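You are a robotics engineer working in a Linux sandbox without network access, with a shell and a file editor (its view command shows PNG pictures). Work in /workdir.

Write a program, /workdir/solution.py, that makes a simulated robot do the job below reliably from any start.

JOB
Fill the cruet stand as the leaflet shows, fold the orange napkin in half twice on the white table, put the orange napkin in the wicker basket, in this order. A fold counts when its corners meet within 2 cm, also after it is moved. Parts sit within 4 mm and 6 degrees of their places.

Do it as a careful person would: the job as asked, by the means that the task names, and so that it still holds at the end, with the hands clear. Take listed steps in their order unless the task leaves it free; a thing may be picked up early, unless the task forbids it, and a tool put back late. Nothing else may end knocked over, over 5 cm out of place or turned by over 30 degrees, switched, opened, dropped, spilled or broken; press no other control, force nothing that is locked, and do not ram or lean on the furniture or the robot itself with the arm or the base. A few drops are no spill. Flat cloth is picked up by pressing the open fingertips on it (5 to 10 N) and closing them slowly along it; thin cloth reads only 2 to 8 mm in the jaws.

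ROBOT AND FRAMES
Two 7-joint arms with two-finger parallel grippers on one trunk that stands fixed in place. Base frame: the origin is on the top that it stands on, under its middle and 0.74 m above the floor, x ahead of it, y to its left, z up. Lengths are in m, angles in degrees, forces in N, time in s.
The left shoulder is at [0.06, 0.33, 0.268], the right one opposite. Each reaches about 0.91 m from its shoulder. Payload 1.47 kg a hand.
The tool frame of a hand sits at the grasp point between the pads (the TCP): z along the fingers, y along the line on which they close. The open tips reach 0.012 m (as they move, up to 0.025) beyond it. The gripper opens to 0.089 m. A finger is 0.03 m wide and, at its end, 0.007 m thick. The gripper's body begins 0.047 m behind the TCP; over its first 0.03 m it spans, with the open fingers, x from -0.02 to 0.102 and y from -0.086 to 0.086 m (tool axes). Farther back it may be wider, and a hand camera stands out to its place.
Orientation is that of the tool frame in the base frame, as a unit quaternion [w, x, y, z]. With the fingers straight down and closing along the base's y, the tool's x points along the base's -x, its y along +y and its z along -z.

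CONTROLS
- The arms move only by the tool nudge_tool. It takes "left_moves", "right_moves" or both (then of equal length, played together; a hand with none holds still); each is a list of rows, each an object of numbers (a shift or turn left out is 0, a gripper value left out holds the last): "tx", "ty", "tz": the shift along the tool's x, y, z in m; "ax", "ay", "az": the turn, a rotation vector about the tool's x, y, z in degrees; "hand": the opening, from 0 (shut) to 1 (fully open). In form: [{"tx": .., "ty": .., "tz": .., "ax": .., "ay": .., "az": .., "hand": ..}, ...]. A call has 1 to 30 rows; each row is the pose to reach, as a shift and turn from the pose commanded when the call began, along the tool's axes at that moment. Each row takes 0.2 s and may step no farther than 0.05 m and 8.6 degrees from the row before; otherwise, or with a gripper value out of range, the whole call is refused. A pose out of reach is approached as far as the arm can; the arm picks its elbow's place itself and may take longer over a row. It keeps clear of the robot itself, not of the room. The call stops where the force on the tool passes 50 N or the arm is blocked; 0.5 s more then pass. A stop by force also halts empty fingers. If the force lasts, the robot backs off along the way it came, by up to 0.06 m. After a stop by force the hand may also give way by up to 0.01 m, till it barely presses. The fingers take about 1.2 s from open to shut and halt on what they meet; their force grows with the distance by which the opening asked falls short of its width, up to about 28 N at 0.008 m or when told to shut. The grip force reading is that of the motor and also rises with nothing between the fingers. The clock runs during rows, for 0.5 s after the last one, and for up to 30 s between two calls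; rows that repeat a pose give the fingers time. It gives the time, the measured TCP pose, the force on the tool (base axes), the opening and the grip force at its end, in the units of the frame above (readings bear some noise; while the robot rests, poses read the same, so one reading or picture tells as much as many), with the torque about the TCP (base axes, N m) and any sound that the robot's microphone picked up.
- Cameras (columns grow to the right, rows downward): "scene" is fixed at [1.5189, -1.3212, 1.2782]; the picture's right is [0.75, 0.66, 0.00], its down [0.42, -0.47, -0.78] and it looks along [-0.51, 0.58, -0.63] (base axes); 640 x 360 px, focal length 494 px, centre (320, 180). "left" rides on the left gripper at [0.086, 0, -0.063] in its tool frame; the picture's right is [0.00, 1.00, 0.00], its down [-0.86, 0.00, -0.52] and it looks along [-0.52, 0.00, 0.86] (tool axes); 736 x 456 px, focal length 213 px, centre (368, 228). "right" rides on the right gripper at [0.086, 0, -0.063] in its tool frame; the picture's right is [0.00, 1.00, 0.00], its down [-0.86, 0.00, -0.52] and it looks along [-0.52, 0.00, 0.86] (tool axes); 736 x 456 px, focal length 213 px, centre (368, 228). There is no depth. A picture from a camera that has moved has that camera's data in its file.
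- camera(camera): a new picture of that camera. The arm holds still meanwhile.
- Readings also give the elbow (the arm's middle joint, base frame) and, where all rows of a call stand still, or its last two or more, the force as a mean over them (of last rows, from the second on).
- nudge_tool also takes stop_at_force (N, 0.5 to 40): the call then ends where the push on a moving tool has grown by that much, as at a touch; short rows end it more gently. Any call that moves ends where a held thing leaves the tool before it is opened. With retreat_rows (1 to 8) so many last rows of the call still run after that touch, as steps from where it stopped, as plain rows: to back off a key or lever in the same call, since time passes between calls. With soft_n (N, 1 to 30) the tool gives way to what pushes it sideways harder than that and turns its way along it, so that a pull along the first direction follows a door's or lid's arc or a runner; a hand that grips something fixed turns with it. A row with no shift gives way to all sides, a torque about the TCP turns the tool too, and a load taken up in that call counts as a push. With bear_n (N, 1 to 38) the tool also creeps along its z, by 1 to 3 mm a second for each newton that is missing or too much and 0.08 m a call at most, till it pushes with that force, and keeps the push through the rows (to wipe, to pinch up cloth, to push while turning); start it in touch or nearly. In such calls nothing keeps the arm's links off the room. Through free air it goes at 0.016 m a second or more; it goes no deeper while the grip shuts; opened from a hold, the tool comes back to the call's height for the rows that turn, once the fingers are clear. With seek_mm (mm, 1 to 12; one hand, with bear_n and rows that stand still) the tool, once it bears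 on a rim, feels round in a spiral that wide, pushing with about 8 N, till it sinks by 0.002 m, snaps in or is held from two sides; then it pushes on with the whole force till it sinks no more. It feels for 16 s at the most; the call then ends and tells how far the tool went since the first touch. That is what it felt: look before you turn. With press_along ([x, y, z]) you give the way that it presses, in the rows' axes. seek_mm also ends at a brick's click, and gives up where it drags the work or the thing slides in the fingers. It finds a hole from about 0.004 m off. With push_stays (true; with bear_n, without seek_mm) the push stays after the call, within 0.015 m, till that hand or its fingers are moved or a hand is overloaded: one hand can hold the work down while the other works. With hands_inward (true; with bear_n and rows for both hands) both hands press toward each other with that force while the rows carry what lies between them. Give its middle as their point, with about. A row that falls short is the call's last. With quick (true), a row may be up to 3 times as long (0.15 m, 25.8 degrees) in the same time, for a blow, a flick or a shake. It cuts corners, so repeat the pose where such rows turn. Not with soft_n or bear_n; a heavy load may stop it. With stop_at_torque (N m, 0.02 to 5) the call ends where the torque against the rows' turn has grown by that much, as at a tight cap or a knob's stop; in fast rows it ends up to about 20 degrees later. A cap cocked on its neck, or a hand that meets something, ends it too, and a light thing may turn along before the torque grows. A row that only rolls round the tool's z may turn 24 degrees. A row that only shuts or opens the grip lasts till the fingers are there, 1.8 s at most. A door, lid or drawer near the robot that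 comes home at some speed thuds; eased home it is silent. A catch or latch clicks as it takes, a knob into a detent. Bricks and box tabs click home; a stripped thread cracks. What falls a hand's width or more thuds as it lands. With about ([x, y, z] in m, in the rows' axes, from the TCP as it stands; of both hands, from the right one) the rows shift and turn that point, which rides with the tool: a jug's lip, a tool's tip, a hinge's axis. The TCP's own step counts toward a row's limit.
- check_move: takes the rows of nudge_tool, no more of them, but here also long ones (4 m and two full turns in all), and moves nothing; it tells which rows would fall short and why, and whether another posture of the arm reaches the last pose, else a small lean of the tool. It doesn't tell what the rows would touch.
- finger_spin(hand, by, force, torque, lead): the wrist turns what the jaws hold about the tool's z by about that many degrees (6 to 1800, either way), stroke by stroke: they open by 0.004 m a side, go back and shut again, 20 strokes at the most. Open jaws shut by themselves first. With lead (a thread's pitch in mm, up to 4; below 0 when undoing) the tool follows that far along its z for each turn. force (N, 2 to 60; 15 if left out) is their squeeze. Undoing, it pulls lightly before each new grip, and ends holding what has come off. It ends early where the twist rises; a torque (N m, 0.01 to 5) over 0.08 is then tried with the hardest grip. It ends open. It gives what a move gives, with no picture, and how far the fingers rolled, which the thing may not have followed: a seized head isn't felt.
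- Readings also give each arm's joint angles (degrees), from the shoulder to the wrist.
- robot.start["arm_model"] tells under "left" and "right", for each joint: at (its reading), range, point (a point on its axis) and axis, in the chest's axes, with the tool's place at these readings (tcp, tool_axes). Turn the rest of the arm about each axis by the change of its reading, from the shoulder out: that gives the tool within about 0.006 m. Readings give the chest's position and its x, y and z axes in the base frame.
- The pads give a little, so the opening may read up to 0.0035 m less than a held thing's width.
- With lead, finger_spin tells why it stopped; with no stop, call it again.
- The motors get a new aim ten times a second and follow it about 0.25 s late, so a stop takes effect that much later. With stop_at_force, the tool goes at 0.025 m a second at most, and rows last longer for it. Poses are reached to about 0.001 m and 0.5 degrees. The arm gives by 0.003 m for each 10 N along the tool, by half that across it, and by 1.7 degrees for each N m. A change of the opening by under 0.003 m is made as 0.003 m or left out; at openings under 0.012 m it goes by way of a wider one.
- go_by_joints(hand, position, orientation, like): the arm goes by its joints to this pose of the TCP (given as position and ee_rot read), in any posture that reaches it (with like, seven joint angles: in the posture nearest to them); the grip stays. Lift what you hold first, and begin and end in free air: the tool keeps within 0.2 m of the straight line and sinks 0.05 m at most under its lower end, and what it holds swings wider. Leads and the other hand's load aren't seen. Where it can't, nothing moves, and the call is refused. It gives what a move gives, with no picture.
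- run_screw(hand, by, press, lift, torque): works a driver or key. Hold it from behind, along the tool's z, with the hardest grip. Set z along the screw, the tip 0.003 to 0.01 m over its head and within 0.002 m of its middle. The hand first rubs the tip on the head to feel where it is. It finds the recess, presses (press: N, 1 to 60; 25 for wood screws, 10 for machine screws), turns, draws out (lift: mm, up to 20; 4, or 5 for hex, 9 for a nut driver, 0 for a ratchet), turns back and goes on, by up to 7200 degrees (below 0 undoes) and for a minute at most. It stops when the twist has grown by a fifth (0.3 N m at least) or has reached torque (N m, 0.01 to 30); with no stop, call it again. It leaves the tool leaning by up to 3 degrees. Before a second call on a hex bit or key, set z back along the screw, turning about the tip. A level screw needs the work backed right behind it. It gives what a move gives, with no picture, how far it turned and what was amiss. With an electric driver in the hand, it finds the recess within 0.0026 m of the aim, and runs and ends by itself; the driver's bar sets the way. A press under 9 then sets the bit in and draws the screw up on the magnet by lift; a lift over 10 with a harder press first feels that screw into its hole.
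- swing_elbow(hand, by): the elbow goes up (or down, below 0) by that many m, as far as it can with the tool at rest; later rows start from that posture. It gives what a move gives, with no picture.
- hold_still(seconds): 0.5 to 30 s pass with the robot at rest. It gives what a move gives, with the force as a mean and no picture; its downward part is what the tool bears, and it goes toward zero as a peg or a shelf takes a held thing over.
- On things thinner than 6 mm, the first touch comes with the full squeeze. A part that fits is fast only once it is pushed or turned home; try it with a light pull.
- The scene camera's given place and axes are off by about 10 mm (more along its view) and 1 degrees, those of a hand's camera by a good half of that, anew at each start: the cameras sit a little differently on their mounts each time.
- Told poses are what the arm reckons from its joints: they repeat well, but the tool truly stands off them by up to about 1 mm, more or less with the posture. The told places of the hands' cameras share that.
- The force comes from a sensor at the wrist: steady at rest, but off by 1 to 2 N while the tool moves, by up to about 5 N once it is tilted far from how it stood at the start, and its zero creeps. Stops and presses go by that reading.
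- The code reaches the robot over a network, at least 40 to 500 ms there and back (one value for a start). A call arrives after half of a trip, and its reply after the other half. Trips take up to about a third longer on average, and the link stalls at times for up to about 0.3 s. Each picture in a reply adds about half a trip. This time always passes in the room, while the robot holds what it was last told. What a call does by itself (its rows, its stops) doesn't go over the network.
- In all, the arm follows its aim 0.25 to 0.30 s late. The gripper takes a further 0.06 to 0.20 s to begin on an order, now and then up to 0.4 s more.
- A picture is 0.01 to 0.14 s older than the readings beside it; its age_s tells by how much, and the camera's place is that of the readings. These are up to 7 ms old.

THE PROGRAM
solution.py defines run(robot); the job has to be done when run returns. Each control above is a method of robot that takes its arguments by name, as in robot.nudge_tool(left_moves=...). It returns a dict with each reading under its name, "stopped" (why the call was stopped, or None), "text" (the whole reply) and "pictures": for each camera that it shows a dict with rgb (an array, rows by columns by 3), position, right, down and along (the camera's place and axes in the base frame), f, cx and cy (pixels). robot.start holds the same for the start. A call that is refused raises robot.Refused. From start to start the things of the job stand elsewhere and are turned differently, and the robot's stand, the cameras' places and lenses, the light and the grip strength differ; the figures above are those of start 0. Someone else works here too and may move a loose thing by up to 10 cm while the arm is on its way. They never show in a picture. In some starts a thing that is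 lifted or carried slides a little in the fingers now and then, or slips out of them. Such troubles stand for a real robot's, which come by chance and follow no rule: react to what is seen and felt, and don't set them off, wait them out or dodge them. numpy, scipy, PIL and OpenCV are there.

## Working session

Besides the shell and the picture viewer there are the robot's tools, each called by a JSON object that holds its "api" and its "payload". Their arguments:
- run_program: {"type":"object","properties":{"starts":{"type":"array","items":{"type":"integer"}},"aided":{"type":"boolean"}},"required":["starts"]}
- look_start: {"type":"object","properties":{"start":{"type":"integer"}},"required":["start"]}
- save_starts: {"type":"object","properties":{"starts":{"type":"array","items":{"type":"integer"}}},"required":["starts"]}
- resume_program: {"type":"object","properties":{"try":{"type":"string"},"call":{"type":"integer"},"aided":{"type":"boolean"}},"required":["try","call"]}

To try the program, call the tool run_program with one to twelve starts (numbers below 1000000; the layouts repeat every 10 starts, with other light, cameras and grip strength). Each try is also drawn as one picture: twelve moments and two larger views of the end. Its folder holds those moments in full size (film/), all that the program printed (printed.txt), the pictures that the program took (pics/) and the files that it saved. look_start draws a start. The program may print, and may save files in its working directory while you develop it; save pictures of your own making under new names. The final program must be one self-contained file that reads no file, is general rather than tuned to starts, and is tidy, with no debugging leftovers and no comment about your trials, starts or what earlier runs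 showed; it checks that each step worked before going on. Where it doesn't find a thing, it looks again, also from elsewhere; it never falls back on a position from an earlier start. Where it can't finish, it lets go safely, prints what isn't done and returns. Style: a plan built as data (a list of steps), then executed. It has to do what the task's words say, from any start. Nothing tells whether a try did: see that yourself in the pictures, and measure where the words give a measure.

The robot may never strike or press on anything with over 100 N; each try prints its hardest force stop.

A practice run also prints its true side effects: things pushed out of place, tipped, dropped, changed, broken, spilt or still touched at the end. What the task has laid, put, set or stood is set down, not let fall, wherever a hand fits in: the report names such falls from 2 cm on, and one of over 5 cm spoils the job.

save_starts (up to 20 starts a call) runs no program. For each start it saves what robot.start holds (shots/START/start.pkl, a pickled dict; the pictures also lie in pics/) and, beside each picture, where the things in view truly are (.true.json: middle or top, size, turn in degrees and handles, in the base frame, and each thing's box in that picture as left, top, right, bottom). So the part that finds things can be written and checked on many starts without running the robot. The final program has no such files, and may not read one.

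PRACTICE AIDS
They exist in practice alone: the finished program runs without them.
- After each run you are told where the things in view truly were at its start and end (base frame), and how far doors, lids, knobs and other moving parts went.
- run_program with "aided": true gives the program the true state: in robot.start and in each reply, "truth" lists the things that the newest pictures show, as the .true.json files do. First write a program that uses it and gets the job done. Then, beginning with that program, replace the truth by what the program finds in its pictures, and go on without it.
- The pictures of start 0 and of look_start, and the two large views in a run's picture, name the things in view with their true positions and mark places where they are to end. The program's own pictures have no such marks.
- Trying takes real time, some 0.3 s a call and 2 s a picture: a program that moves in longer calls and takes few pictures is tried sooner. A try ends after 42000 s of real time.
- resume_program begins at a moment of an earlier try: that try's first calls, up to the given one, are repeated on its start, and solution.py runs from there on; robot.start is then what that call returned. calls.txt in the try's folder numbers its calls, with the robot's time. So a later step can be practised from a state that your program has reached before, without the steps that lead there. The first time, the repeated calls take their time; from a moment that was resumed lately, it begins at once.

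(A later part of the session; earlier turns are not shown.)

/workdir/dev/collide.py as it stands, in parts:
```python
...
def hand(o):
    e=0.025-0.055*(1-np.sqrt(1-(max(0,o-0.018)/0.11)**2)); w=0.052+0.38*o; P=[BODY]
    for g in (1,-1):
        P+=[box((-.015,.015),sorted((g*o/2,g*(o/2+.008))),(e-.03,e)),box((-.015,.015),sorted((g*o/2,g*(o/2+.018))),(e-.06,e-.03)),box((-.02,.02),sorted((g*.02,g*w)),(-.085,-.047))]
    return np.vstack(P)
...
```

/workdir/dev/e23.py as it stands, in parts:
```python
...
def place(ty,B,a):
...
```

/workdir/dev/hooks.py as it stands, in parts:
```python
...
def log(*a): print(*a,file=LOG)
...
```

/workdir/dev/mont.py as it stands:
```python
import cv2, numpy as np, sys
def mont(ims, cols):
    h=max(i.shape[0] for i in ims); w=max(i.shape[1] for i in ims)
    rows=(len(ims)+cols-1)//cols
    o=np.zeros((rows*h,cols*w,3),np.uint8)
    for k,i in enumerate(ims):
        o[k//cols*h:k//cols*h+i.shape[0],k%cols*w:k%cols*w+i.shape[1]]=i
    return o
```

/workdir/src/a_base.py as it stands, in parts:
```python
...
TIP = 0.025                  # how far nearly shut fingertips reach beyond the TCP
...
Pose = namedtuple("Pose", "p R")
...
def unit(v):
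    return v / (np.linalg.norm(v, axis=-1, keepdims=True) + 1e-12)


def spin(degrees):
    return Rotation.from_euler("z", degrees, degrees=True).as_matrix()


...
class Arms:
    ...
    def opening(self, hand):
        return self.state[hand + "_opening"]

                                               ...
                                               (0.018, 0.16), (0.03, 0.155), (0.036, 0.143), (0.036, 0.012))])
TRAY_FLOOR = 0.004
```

View /workdir/view/a.png

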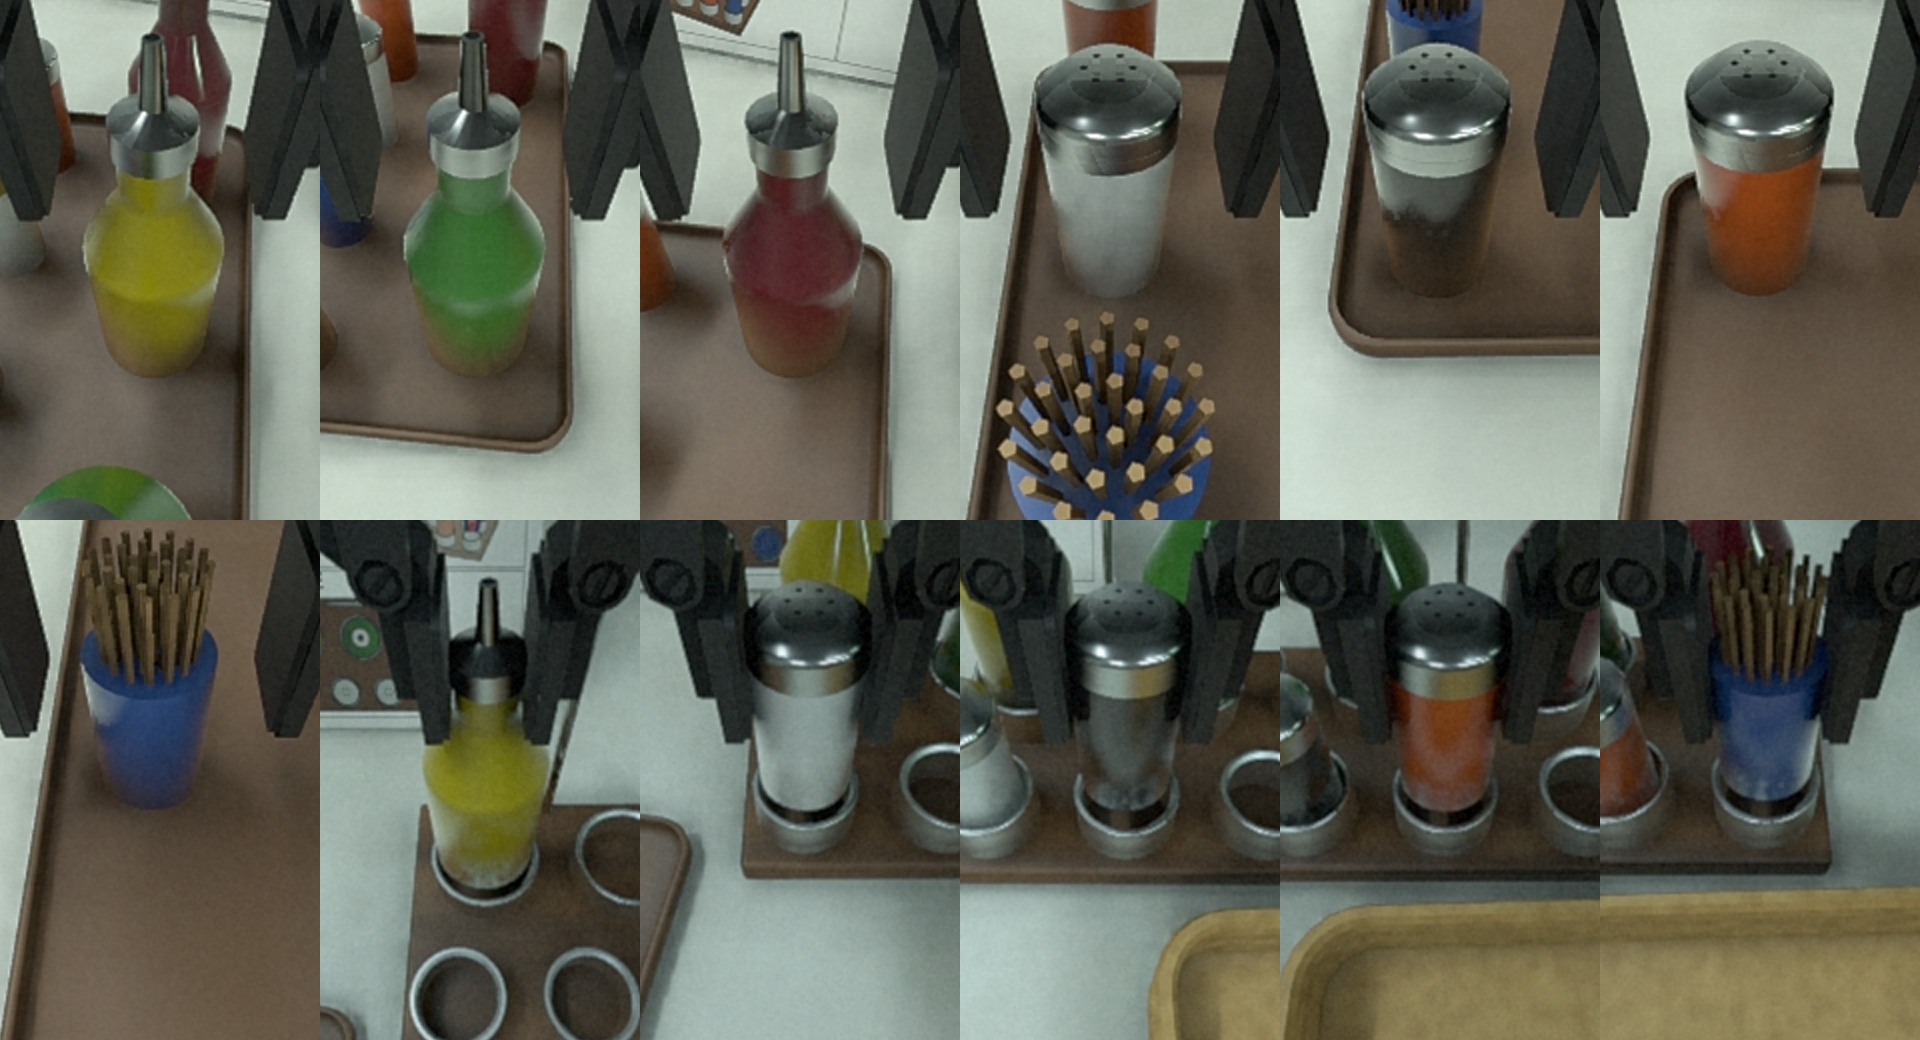

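```bash
mkdir -p /workdir/src && cd /workdir && cat > src/b_view.py <<'EOF'


# ------------------------------------------------------------------ pictures

def finger_reach(opening):
    """How far the fingertips reach beyond the TCP at this opening."""
    return TIP - 0.055 * (1 - np.sqrt(1 - (max(0.0, opening - 0.018) / 0.11) ** 2))


class View:
    """A picture with its camera, balanced so that the white table reads 1 in each colour."""

    def __init__(self, picture, mount, hand=None, opening=0.0):
        self.told = np.array(picture["position"]), np.stack([picture[k] for k in ("right", "down", "along")], 1)
        self.mount = mount
        self.focal, self.middle = picture["f"], np.array([picture["cx"], picture["cy"]]) - 0.5
        rgb = picture["rgb"].astype(np.float32)
        self.clear = np.ones(rgb.shape[:2], np.float32)
        if hand is not None:
            self._hide_fingers(hand, opening)
        samples = self.read(rgb, self.project(plane_grid(WORK_AREA, 0.01)))[self.sees(plane_grid(WORK_AREA, 0.01))]
        samples = samples if len(samples) > 200 else rgb[::8, ::8].reshape(-1, 3)
        order = np.argsort(samples.min(1))
        self.tone = cv2.GaussianBlur(rgb / np.median(samples[order[-len(order) // 3:]], 0), (0, 0), 0.6)
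        self._slopes = {}

    def _hide_fingers(self, hand, opening):
        gap, end = opening / 2, finger_reach(opening)
        levels = [(end + 0.002, gap - 0.001, gap + 0.009, 0.014), (end - 0.035, gap - 0.001, gap + 0.02, 0.018),
                  (-0.04, gap / 2, 0.045 + 0.38 * opening, 0.021), (-0.075, 0.0, 0.06 + 0.38 * opening, 0.021)]
        for side, pair in itertools.product((-1, 1), zip(levels, levels[1:])):
            corners = [(x, side * y, z) for z, *span, half in pair for y in span for x in (-half, half)]
            pixels = self.project(hand.p + np.array(corners) @ hand.R.T)
            cv2.fillConvexPoly(self.clear, cv2.convexHull(np.round(pixels).astype(np.int32)), 0)

    def camera(self, mount=None):
        """The camera's true place and axes; mount is its shift and turn from the told ones."""
        mount = self.mount if mount is None else mount
        position, axes = self.told
        return position + axes @ mount[:3], axes @ Rotation.from_rotvec(mount[3:]).as_matrix()

    def project(self, points, mount=None):
        position, axes = self.camera(mount)
        local = (points - position) @ axes
        return local[..., :2] / np.maximum(local[..., 2:], 1e-3) * self.focal + self.middle

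    @staticmethod
    def read(image, pixels):
        flat = pixels.reshape(-1, 2).astype(np.float32)
        padded = np.vstack([flat, np.zeros((-len(flat) % 1024, 2), np.float32)]).reshape(-1, 1024, 2)
        values = cv2.remap(image, np.clip(padded, -9, 9999), None, cv2.INTER_LINEAR)
        return values.reshape(-1, *image.shape[2:])[:len(flat)].reshape(*pixels.shape[:-1], *image.shape[2:])

    def sees(self, points):
        return self.read(self.clear, self.project(points)) > 0.99

    def colour(self, points):
        return self.read(self.tone, self.project(points))

    def contrast(self, pixels, normals, blur):
        """How strong an edge runs through the pixels across the normals, from 0 to 1."""
        if blur not in self._slopes:
            smooth = cv2.GaussianBlur(np.log(self.tone + 0.08), (0, 0), blur)
            self._slopes[blur] = [np.gradient(smooth, axis=axis) * (blur + 0.6) for axis in (1, 0)]
        across, down = (self.read(slope, pixels) for slope in self._slopes[blur])
        step = np.linalg.norm(across * normals[..., :1] + down * normals[..., 1:], axis=-1)
        drift = np.linalg.norm(across * normals[..., 1:] - down * normals[..., :1], axis=-1)
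        return np.maximum(step - 0.7 * drift, 0) / (step + 0.2)


def plane_grid(area, step, z=0.0):
    """Points of a level grid over area (x from, x to, y from, y to): rows along y, columns along x."""
    x, y = np.meshgrid(np.arange(area[0], area[1], step), np.arange(area[2], area[3], step))
    return np.stack([x, y, np.full_like(x, z)], -1)


def around(centre, reach):
    return centre[0] - reach, centre[0] + reach, centre[1] - reach, centre[1] + reach


def placed(points, place):
    """Points of a thing's own frame in the base frame; place is its x, y and turn."""
    return points @ spin(place[2]).T + [place[0], place[1], 0.0]


def tints(colour):
    """Lightness, and how much redder than green and greener than blue a colour is."""
    total = colour.sum(-1) + 0.03
    return total / 3, (colour[..., 0] - colour[..., 1]) / total, (colour[..., 1] - colour[..., 2]) / total


def image_normals(view, points, ahead):
    pixels = view.project(points)
    along = unit(view.project(ahead) - pixels)
    return pixels, np.stack([-along[..., 1], along[..., 0]], -1)
EOF
cat > dev/ds.py <<'EOF'
import sys,glob,pickle,types; sys.path.insert(0,'/workdir/dev')
import numpy as np, cv2
from mont import mont
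def build(*parts):
    m=types.ModuleType('S'); exec(compile(''.join(open(f'/workdir/src/{p}.py').read() for p in parts),'S','exec'),m.__dict__); return m
def load(run,n):
    v=pickle.load(open(f'/workdir/runs/{run}/v{n:03d}.pkl','rb')); p=v['pic']
    if 'png' in p: p['rgb']=cv2.imdecode(p.pop('png'),1)
    v['T']={t['name']:t for t in v['truth'] or []}; return v
def index(run):
    o=[]
    for l in open(f'/workdir/runs/{run}/log.txt'):
        w=l.split()
        if len(w)>3 and w[1]=='pic': o.append((int(w[2][1:]),w[3],' '.join(w[4:])))
    return o
def pose(S,st,h):
    w,x,y,z=st[h+'_ee_rot']; return S.Pose(np.array(st[h+'_position']),S.Rotation.from_quat([x,y,z,w]).as_matrix())
def view(S,v,mount):
    h=v['cam']
    return S.View(v['pic'],mount) if h=='scene' else S.View(v['pic'],mount,pose(S,v['st'],h),v['st'][h+'_opening'])
def start(s): return pickle.load(open(f'/workdir/shots/{s}/start.pkl','rb'))
def start_views(S,s,mounts=None):
    st=start(s); return {c:view(S,{'pic':st['pictures'][c],'cam':c,'st':st},(mounts or {}).get(c,np.zeros(6))) for c in ('left','scene','right')}
def truth(s):
    import json; d={}
    for c in ['scene','left','right']:
        for t in json.load(open(f'/workdir/shots/{s}/pics/000_{c}.true.json'))['things']: d[t['name']]=t
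    return d
def show(V,z=1,flip=True):
    i=np.clip(V.tone*200,0,255).astype(np.uint8)[...,::-1].copy(); return cv2.resize(i,None,fx=z,fy=z,interpolation=cv2.INTER_CUBIC)
EOF
grep -q WORK_AREA src/a_base.py || sed -i 's/^TRAY_FLOOR = 0.004/TRAY_FLOOR = 0.004\nWORK_AREA = (0.2, 0.86, -0.72, 0.78)/' src/a_base.py
python - <<'EOF'
import sys; sys.path.insert(0,'/workdir/dev')
from ds import *
S=build('a_base','b_view')
names=['table oil bottle','green sauce bottle','table vinegar bottle','table salt shaker','table pepper shaker','table paprika shaker','toothpick holder']
R={n:[] for n in names+['tray','basket','board','orange']}
for s in (1,2,3,4,8,16):
    run=f'007_start{s}'
    for n,c,t in index(run):
        if t=='tray-90' or t.endswith(':hover') or t.endswith('around'):
            v=load(run,n); V=view(S,v,np.zeros(6))
            for k in names:
                if k in v['T'] and (t.startswith(k) or t=='tray-90'):
                    p=np.array(v['T'][k]['centre']); r=0.0225 if 'bottle' in k else 0.016; d=S.unit((V.camera()[0]-p)*[1,1,0])
                    P=np.array([[*(p+d*r)[:2],z] for z in (np.linspace(0.035,0.06,5) if r>0.02 else np.linspace(0.02,0.04,5))])
                    if V.sees(P).all(): R[k].append(np.median(np.stack(S.tints(V.colour(P)),1),0))
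            if t=='tray-90':
                p=np.array(v['T']['table salt shaker']['centre'])+[0.035,-0.02,0]; p[2]=0.004; R['tray'].append(S.tints(V.colour(p[None])[0]))
        if t=='stand0':
            v=load(run,n); V=view(S,v,np.zeros(6)); T=v['T']
            if 'wicker basket inside' in T: R['basket'].append(S.tints(V.colour(np.array([T['wicker basket inside']['top']])-[0.04,0,0])[0]))
            p=np.array(T['cruet stand']['centre']); R['board'].append(S.tints(V.colour(np.array([[p[0]+0.012,p[1]+0.036,0.012]]))[0]))
np.set_printoptions(precision=2,suppress=True)
for k,v in R.items():
    if v: print(k,len(v),np.median(v,0),np.min(v,0),np.max(v,0))
ims=[]
for run,n in (('007_start2',1),('007_start2',7),('007_start4',10),('007_start16',31),('007_start8',27),('028_start9',9)):
    V=view(S,load(run,n),np.zeros(6)); i=show(V); cs,_=cv2.findContours((V.clear<0.5).astype(np.uint8),0,1); cv2.drawContours(i,cs,-1,(0,0,255),1); ims.append(i[::-1,::-1][:260,150:590])
cv2.imwrite('/workdir/view/a.png',mont(ims,3))
EOF
```

```text
table oil bottle 18 [0.33 0.08 0.31] [0.15 0.07 0.16] [0.42 0.13 0.37]
green sauce bottle 18 [ 0.28 -0.14  0.27] [ 0.11 -0.24  0.15] [0.35 0.06 0.38]
table vinegar bottle 10 [0.22 0.26 0.07] [ 0.16 -0.    0.01] [0.29 0.32 0.09]
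table salt shaker 14 [0.48 0.02 0.  ] [ 0.33  0.01 -0.01] [0.71 0.07 0.03]
table pepper shaker 14 [0.15 0.12 0.08] [0.08 0.06 0.04] [0.25 0.16 0.15]
table paprika shaker 14 [0.28 0.33 0.13] [0.24 0.23 0.1 ] [0.33 0.4  0.17]
toothpick holder 14 [ 0.27 -0.03 -0.2 ] [ 0.17 -0.07 -0.26] [ 0.3   0.08 -0.08]
tray 6 [0.33 0.09 0.04] [0.3  0.08 0.04] [0.35 0.1  0.05]
basket 6 [0.65 0.1  0.12] [0.62 0.09 0.12] [0.66 0.1  0.12]
board 6 [0.28 0.1  0.06] [0.24 0.05 0.03] [0.33 0.12 0.07]
```

View /workdir/view/a.png

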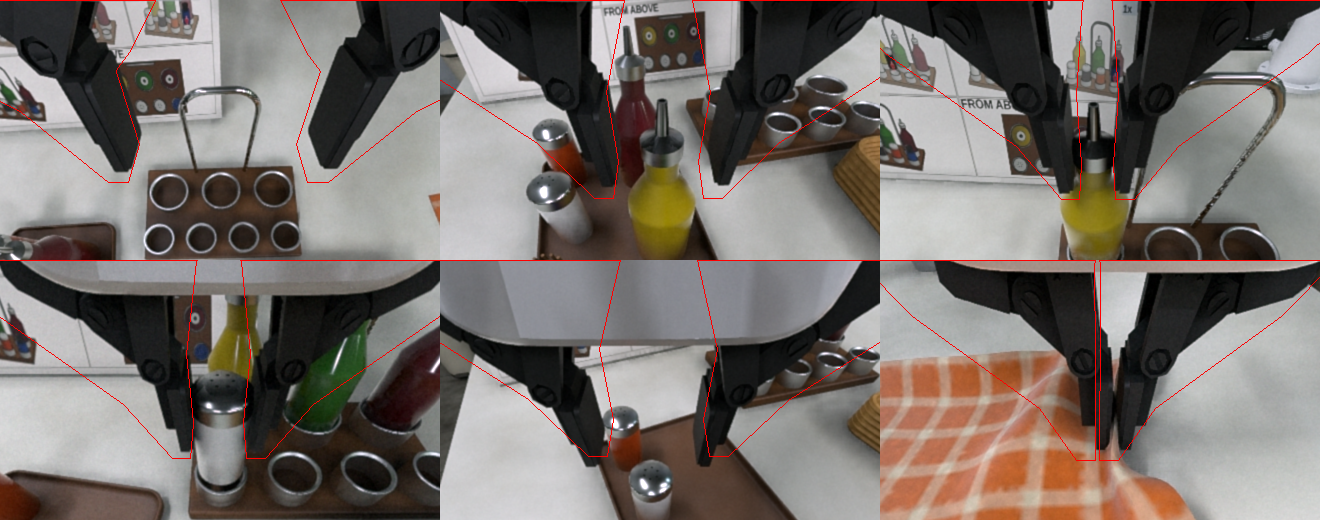

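```bash
cd /workdir; cat src/a_base.py; cat src/b_view.py; ls dev src
```

```text
import itertools
from collections import namedtuple

import cv2
import numpy as np
from scipy import ndimage
from scipy.optimize import least_squares
from scipy.spatial.transform import Rotation

# ------------------------------------------------------------------ the robot

HANDS = ("left", "right")
SHOULDER = {"left": np.array([0.06, 0.33, 0.268]), "right": np.array([0.06, -0.33, 0.268])}
FULL_OPENING = 0.089
TIP = 0.025                  # how far nearly shut fingertips reach beyond the TCP
WRIST_BACK, WRIST_SIDE = 0.247, 0.076
UPPER_ARM, FOREARM = 0.2977, 0.3511
LEAST_ARM_RISE = 20.0        # the elbow stays this far up, to pass over the leaflet
UP = np.array([0.0, 0.0, 1.0])

Pose = namedtuple("Pose", "p R")


class Trouble(Exception):
    """A step did not work out."""


class Slipped(Trouble):
    """A held thing left the fingers."""


def heading(degrees):
    return np.array([np.cos(np.radians(degrees)), np.sin(np.radians(degrees))])


def bearing(v):
    return float(np.degrees(np.arctan2(v[1], v[0])))


def wrap(degrees):
    return (degrees + 180.0) % 360.0 - 180.0


def unit(v):
    return v / (np.linalg.norm(v, axis=-1, keepdims=True) + 1e-12)


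def spin(degrees):
    return Rotation.from_euler("z", degrees, degrees=True).as_matrix()


def tip_over(lean):
    """The turn that tips the vertical toward the level vector lean (its length in degrees)."""
    return Rotation.from_rotvec([-lean[1], lean[0], 0.0], degrees=True).as_matrix()


def attitude(camera_side, lean=(0.0, 0.0)):
    """Fingers down, the camera toward the bearing camera_side, the wrist leaning by lean."""
    return tip_over(lean) @ spin(camera_side) @ np.diag([1.0, -1.0, -1.0])


def lean_of(axis):
    """The lean of an upward axis, as tip_over takes it."""
    return unit(axis[:2]) * np.degrees(np.arccos(np.clip(axis[2], -1, 1)))


def side_and_lean(R):
    lean = lean_of(-R[:, 2])
    return bearing(tip_over(lean).T @ R[:, 0]), lean


def at_tip(point, R):
    return Pose(np.asarray(point, float) - TIP * R[:, 2], R)


def tip_of(pose):
    return pose.p + TIP * pose.R[:, 2]


def shifted(pose, by):
    return Pose(pose.p + by, pose.R)


def within_reach(hand, pose, least_rise=LEAST_ARM_RISE):
    """Whether the arm holds the pose with its elbow well up and not folded tight."""
    z = pose.R[:, 2]
    flange = pose.p - WRIST_BACK * z - SHOULDER[hand]
    wrist = flange - WRIST_SIDE * unit(flange - (flange @ z) * z)
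    d = np.linalg.norm(wrist)
    if not 0.17 < d < 0.635:
        return False
    bend = np.arccos((UPPER_ARM ** 2 + d ** 2 - FOREARM ** 2) / (2 * UPPER_ARM * d))
    return np.degrees(bend + np.arcsin(wrist[2] / d)) >= least_rise


def between(a, b, count):
    turn = Rotation.from_matrix(a.R.T @ b.R).as_rotvec()
    return [Pose(a.p + (b.p - a.p) * k / count,
                 a.R @ Rotation.from_rotvec(turn * k / count).as_matrix())
            for k in range(1, count + 1)]


def rows_needed(a, b, step):
    angle = np.degrees(Rotation.from_matrix(a.R.T @ b.R).magnitude())
    return max(1, int(np.ceil(max(np.linalg.norm(b.p - a.p) / step, angle / 8.0))))


class Arms:
    """The robot's controls, in terms of poses in the base frame."""

    def __init__(self, robot):
        self.robot = robot
        self.state = dict(robot.start)

    def call(self, control, **arguments):
        try:
            reply = getattr(self.robot, control)(**arguments)
        except self.robot.Refused as refusal:
            raise Trouble(f"{control} was refused: {refusal}")
        self.state.update(reply)
        return reply

    def pose(self, hand):
        w, x, y, z = self.state[hand + "_ee_rot"]
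        return Pose(np.array(self.state[hand + "_position"], float),
                    Rotation.from_quat([x, y, z, w]).as_matrix())

    def opening(self, hand):
        return self.state[hand + "_opening"]

    def force(self, hand):
        return np.array(self.state[hand + "_wrist_force"], float)

    def _row(self, hand, goal, opening):
        now = self.pose(hand)
        shift = now.R.T @ (goal.p - now.p)
        turn = Rotation.from_matrix(now.R.T @ goal.R).as_rotvec(degrees=True)
        row = dict(zip(("tx", "ty", "tz", "ax", "ay", "az"), map(float, (*shift, *turn))))
        if opening is not None:
            row["hand"] = min(1.0, opening / FULL_OPENING)
        return row

    def follow(self, waypoints, step=0.04, opening=None, **options):
        """Lead the hands together through waypoints, each a dict of hand: Pose.

        Returns whether a touch that was asked for (stop_at_force) ended the move.
        """
        last = {hand: self.pose(hand) for hand in waypoints[0]}
        path = []
        for waypoint in waypoints:
            count = max(rows_needed(last[h], waypoint[h], step) for h in last)
            legs = {h: between(last[h], waypoint[h], count) for h in last}
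            path += [{h: legs[h][k] for h in last} for k in range(count)]
            last = waypoint
        for part in np.array_split(np.arange(len(path)), -(-len(path) // 20)):
            moves = {h + "_moves": [self._row(h, path[k][h], opening) for k in part] for h in last}
            stopped = self.call("nudge_tool", **moves, **options)["stopped"]
            if stopped and "left the tool" in stopped:
                raise Slipped(stopped)
            if stopped and "as was asked" in stopped:
                return True
            if stopped:
                raise Trouble(stopped)
        for hand, goal in last.items():
            if np.linalg.norm(self.pose(hand).p - goal.p) > 0.015:
                raise Trouble(f"the {hand} hand fell short of its goal")
        return False

    def move(self, hand, *poses, **options):
        return self.follow([{hand: pose} for pose in poses], **options)

    def arc(self, hand, goal, count=8):
        """Poses from here to goal that turn the hand the way round that its wrist joint allows."""
        now = self.pose(hand)
        (side0, lean0), (side1, lean1) = side_and_lean(now.R), side_and_lean(goal.R)
        out0, out1 = (bearing(pose.p - SHOULDER[hand]) for pose in (now, goal))
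        joint = self.state[hand + "_joint angles"][6] * (1 if hand == "left" else -1)
        rough = wrap(side1 - out1) - joint + out1 - out0
        turn = rough + wrap(side1 - side0 - rough)
        return [Pose(now.p + (goal.p - now.p) * t, attitude(side0 + turn * t, lean0 + (lean1 - lean0) * t))
                for t in np.arange(1, count + 1) / count]

    def grip(self, hands, opening):
        row = {"hand": min(1.0, opening / FULL_OPENING)}
        self.call("nudge_tool", **{hand + "_moves": [row] for hand in hands})

    def raise_elbow(self, hand):
        """Swing the elbow back up if it has wandered to one side."""
        elbow = np.array(self.state[hand + "_elbow"]) - SHOULDER[hand]
        pose = self.pose(hand)
        out = unit((pose.p - WRIST_BACK * pose.R[:, 2] - SHOULDER[hand])[:2])
        if abs(out[0] * elbow[1] - out[1] * elbow[0]) > 0.25 * abs(elbow[2]):
            self.call("swing_elbow", hand=hand, by=0.15)


# ------------------------------------------------------------------ the things

Kind = namedtuple("Kind", "outline radius height grasp grasp_width")
BOTTLE = Kind(((0.0, 0.0225), (0.062, 0.0225), (0.086, 0.0095), (0.1, 0.0092), (0.1, 0.0105),
               (0.108, 0.0105), (0.113, 0.003), (0.128, 0.0025)), 0.0225, 0.128, 0.102, 0.021)
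SHAKER = Kind(((0.0, 0.016), (0.059, 0.016), (0.064, 0.01), (0.066, 0.002)), 0.016, 0.066, 0.045, 0.032)
CUP = Kind(((0.0, 0.016), (0.043, 0.016), (0.043, 0.012), (0.066, 0.012)), 0.016, 0.066, 0.039, 0.032)
PAD = 0.013                  # the grasp height of a cruet lies this far beyond the TCP

# The stand in its own frame: x from the handle toward the small rings.
BOARD_HALF, BOARD_TOP, RING_TOP = np.array([0.0678, 0.1097]), 0.012, 0.0317
RINGS = ([(-0.0236, 0.072 * k, 0.0252) for k in (-1, 0, 1)]
         + [(0.0424, 0.056 * k, 0.0187) for k in (-1.5, -0.5, 0.5, 1.5)])
HANDLE = np.array([(-0.063, y, z) for y, z in ((-0.036, 0.012), (-0.036, 0.143), (-0.03, 0.155), (-0.018, 0.16),
                                               (0.018, 0.16), (0.03, 0.155), (0.036, 0.143), (0.036, 0.012))])
TRAY_FLOOR = 0.004
WORK_AREA = (0.2, 0.86, -0.72, 0.78)


# ------------------------------------------------------------------ pictures

def finger_reach(opening):
    """How far the fingertips reach beyond the TCP at this opening."""
    return TIP - 0.055 * (1 - np.sqrt(1 - (max(0.0, opening - 0.018) / 0.11) ** 2))


class View:
    """A picture with its camera, balanced so that the white table reads 1 in each colour."""

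    def __init__(self, picture, mount, hand=None, opening=0.0):
        self.told = np.array(picture["position"]), np.stack([picture[k] for k in ("right", "down", "along")], 1)
        self.mount = mount
        self.focal, self.middle = picture["f"], np.array([picture["cx"], picture["cy"]]) - 0.5
        rgb = picture["rgb"].astype(np.float32)
        self.clear = np.ones(rgb.shape[:2], np.float32)
        if hand is not None:
            self._hide_fingers(hand, opening)
        samples = self.read(rgb, self.project(plane_grid(WORK_AREA, 0.01)))[self.sees(plane_grid(WORK_AREA, 0.01))]
        samples = samples if len(samples) > 200 else rgb[::8, ::8].reshape(-1, 3)
        order = np.argsort(samples.min(1))
        self.tone = cv2.GaussianBlur(rgb / np.median(samples[order[-len(order) // 3:]], 0), (0, 0), 0.6)
        self._slopes = {}

    def _hide_fingers(self, hand, opening):
        gap, end = opening / 2, finger_reach(opening)
        levels = [(end + 0.002, gap - 0.001, gap + 0.009, 0.014), (end - 0.035, gap - 0.001, gap + 0.02, 0.018),
                  (-0.04, gap / 2, 0.045 + 0.38 * opening, 0.021), (-0.075, 0.0, 0.06 + 0.38 * opening, 0.021)]
        for side, pair in itertools.product((-1, 1), zip(levels, levels[1:])):
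            corners = [(x, side * y, z) for z, *span, half in pair for y in span for x in (-half, half)]
            pixels = self.project(hand.p + np.array(corners) @ hand.R.T)
            cv2.fillConvexPoly(self.clear, cv2.convexHull(np.round(pixels).astype(np.int32)), 0)

    def camera(self, mount=None):
        """The camera's true place and axes; mount is its shift and turn from the told ones."""
        mount = self.mount if mount is None else mount
        position, axes = self.told
        return position + axes @ mount[:3], axes @ Rotation.from_rotvec(mount[3:]).as_matrix()

    def project(self, points, mount=None):
        position, axes = self.camera(mount)
        local = (points - position) @ axes
        return local[..., :2] / np.maximum(local[..., 2:], 1e-3) * self.focal + self.middle

    @staticmethod
    def read(image, pixels):
        flat = pixels.reshape(-1, 2).astype(np.float32)
        padded = np.vstack([flat, np.zeros((-len(flat) % 1024, 2), np.float32)]).reshape(-1, 1024, 2)
        values = cv2.remap(image, np.clip(padded, -9, 9999), None, cv2.INTER_LINEAR)
        return values.reshape(-1, *image.shape[2:])[:len(flat)].reshape(*pixels.shape[:-1], *image.shape[2:])

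    def sees(self, points):
        return self.read(self.clear, self.project(points)) > 0.99

    def colour(self, points):
        return self.read(self.tone, self.project(points))

    def contrast(self, pixels, normals, blur):
        """How strong an edge runs through the pixels across the normals, from 0 to 1."""
        if blur not in self._slopes:
            smooth = cv2.GaussianBlur(np.log(self.tone + 0.08), (0, 0), blur)
            self._slopes[blur] = [np.gradient(smooth, axis=axis) * (blur + 0.6) for axis in (1, 0)]
        across, down = (self.read(slope, pixels) for slope in self._slopes[blur])
        step = np.linalg.norm(across * normals[..., :1] + down * normals[..., 1:], axis=-1)
        drift = np.linalg.norm(across * normals[..., 1:] - down * normals[..., :1], axis=-1)
        return np.maximum(step - 0.7 * drift, 0) / (step + 0.2)


def plane_grid(area, step, z=0.0):
    """Points of a level grid over area (x from, x to, y from, y to): rows along y, columns along x."""
    x, y = np.meshgrid(np.arange(area[0], area[1], step), np.arange(area[2], area[3], step))
    return np.stack([x, y, np.full_like(x, z)], -1)


def around(centre, reach):
    return centre[0] - reach, centre[0] + reach, centre[1] - reach, centre[1] + reach


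def placed(points, place):
    """Points of a thing's own frame in the base frame; place is its x, y and turn."""
    return points @ spin(place[2]).T + [place[0], place[1], 0.0]


def tints(colour):
    """Lightness, and how much redder than green and greener than blue a colour is."""
    total = colour.sum(-1) + 0.03
    return total / 3, (colour[..., 0] - colour[..., 1]) / total, (colour[..., 1] - colour[..., 2]) / total


def image_normals(view, points, ahead):
    pixels = view.project(points)
    along = unit(view.project(ahead) - pixels)
    return pixels, np.stack([-along[..., 1], along[..., 0]], -1)
dev:
collide.py
crop.py
ds.py
e1.py
e10.py
e11.py
e12.py
e13.py
e14.py
e15.py
e16.py
e17.py
e18.py
e19.py
e2.py
e20.py
e21.py
e22.py
e23.py
e3.py
e4.py
e5.py
e6.py
e7.py
e8.py
e9.py
f1.py
fitgeo.py
geo.py
he0.npy
hooks.py
keys.py
lib0.py
lib1.py
m1.py
mock.py
mock11.py
mock12.py
mock13.py
mock14.py
mock16.py
mock18.py
mock19.py
mock20.py
mock8.py
mont.py
own.py
pairs.py
rect.py
show.py
sv.py
tags.py
v15.py
v16.py
v17.py
v18.py
v19.py
v20.py
v21.py
v22.py
v23.py
warpfield.py

src:
a_base.py
b_view.py
```

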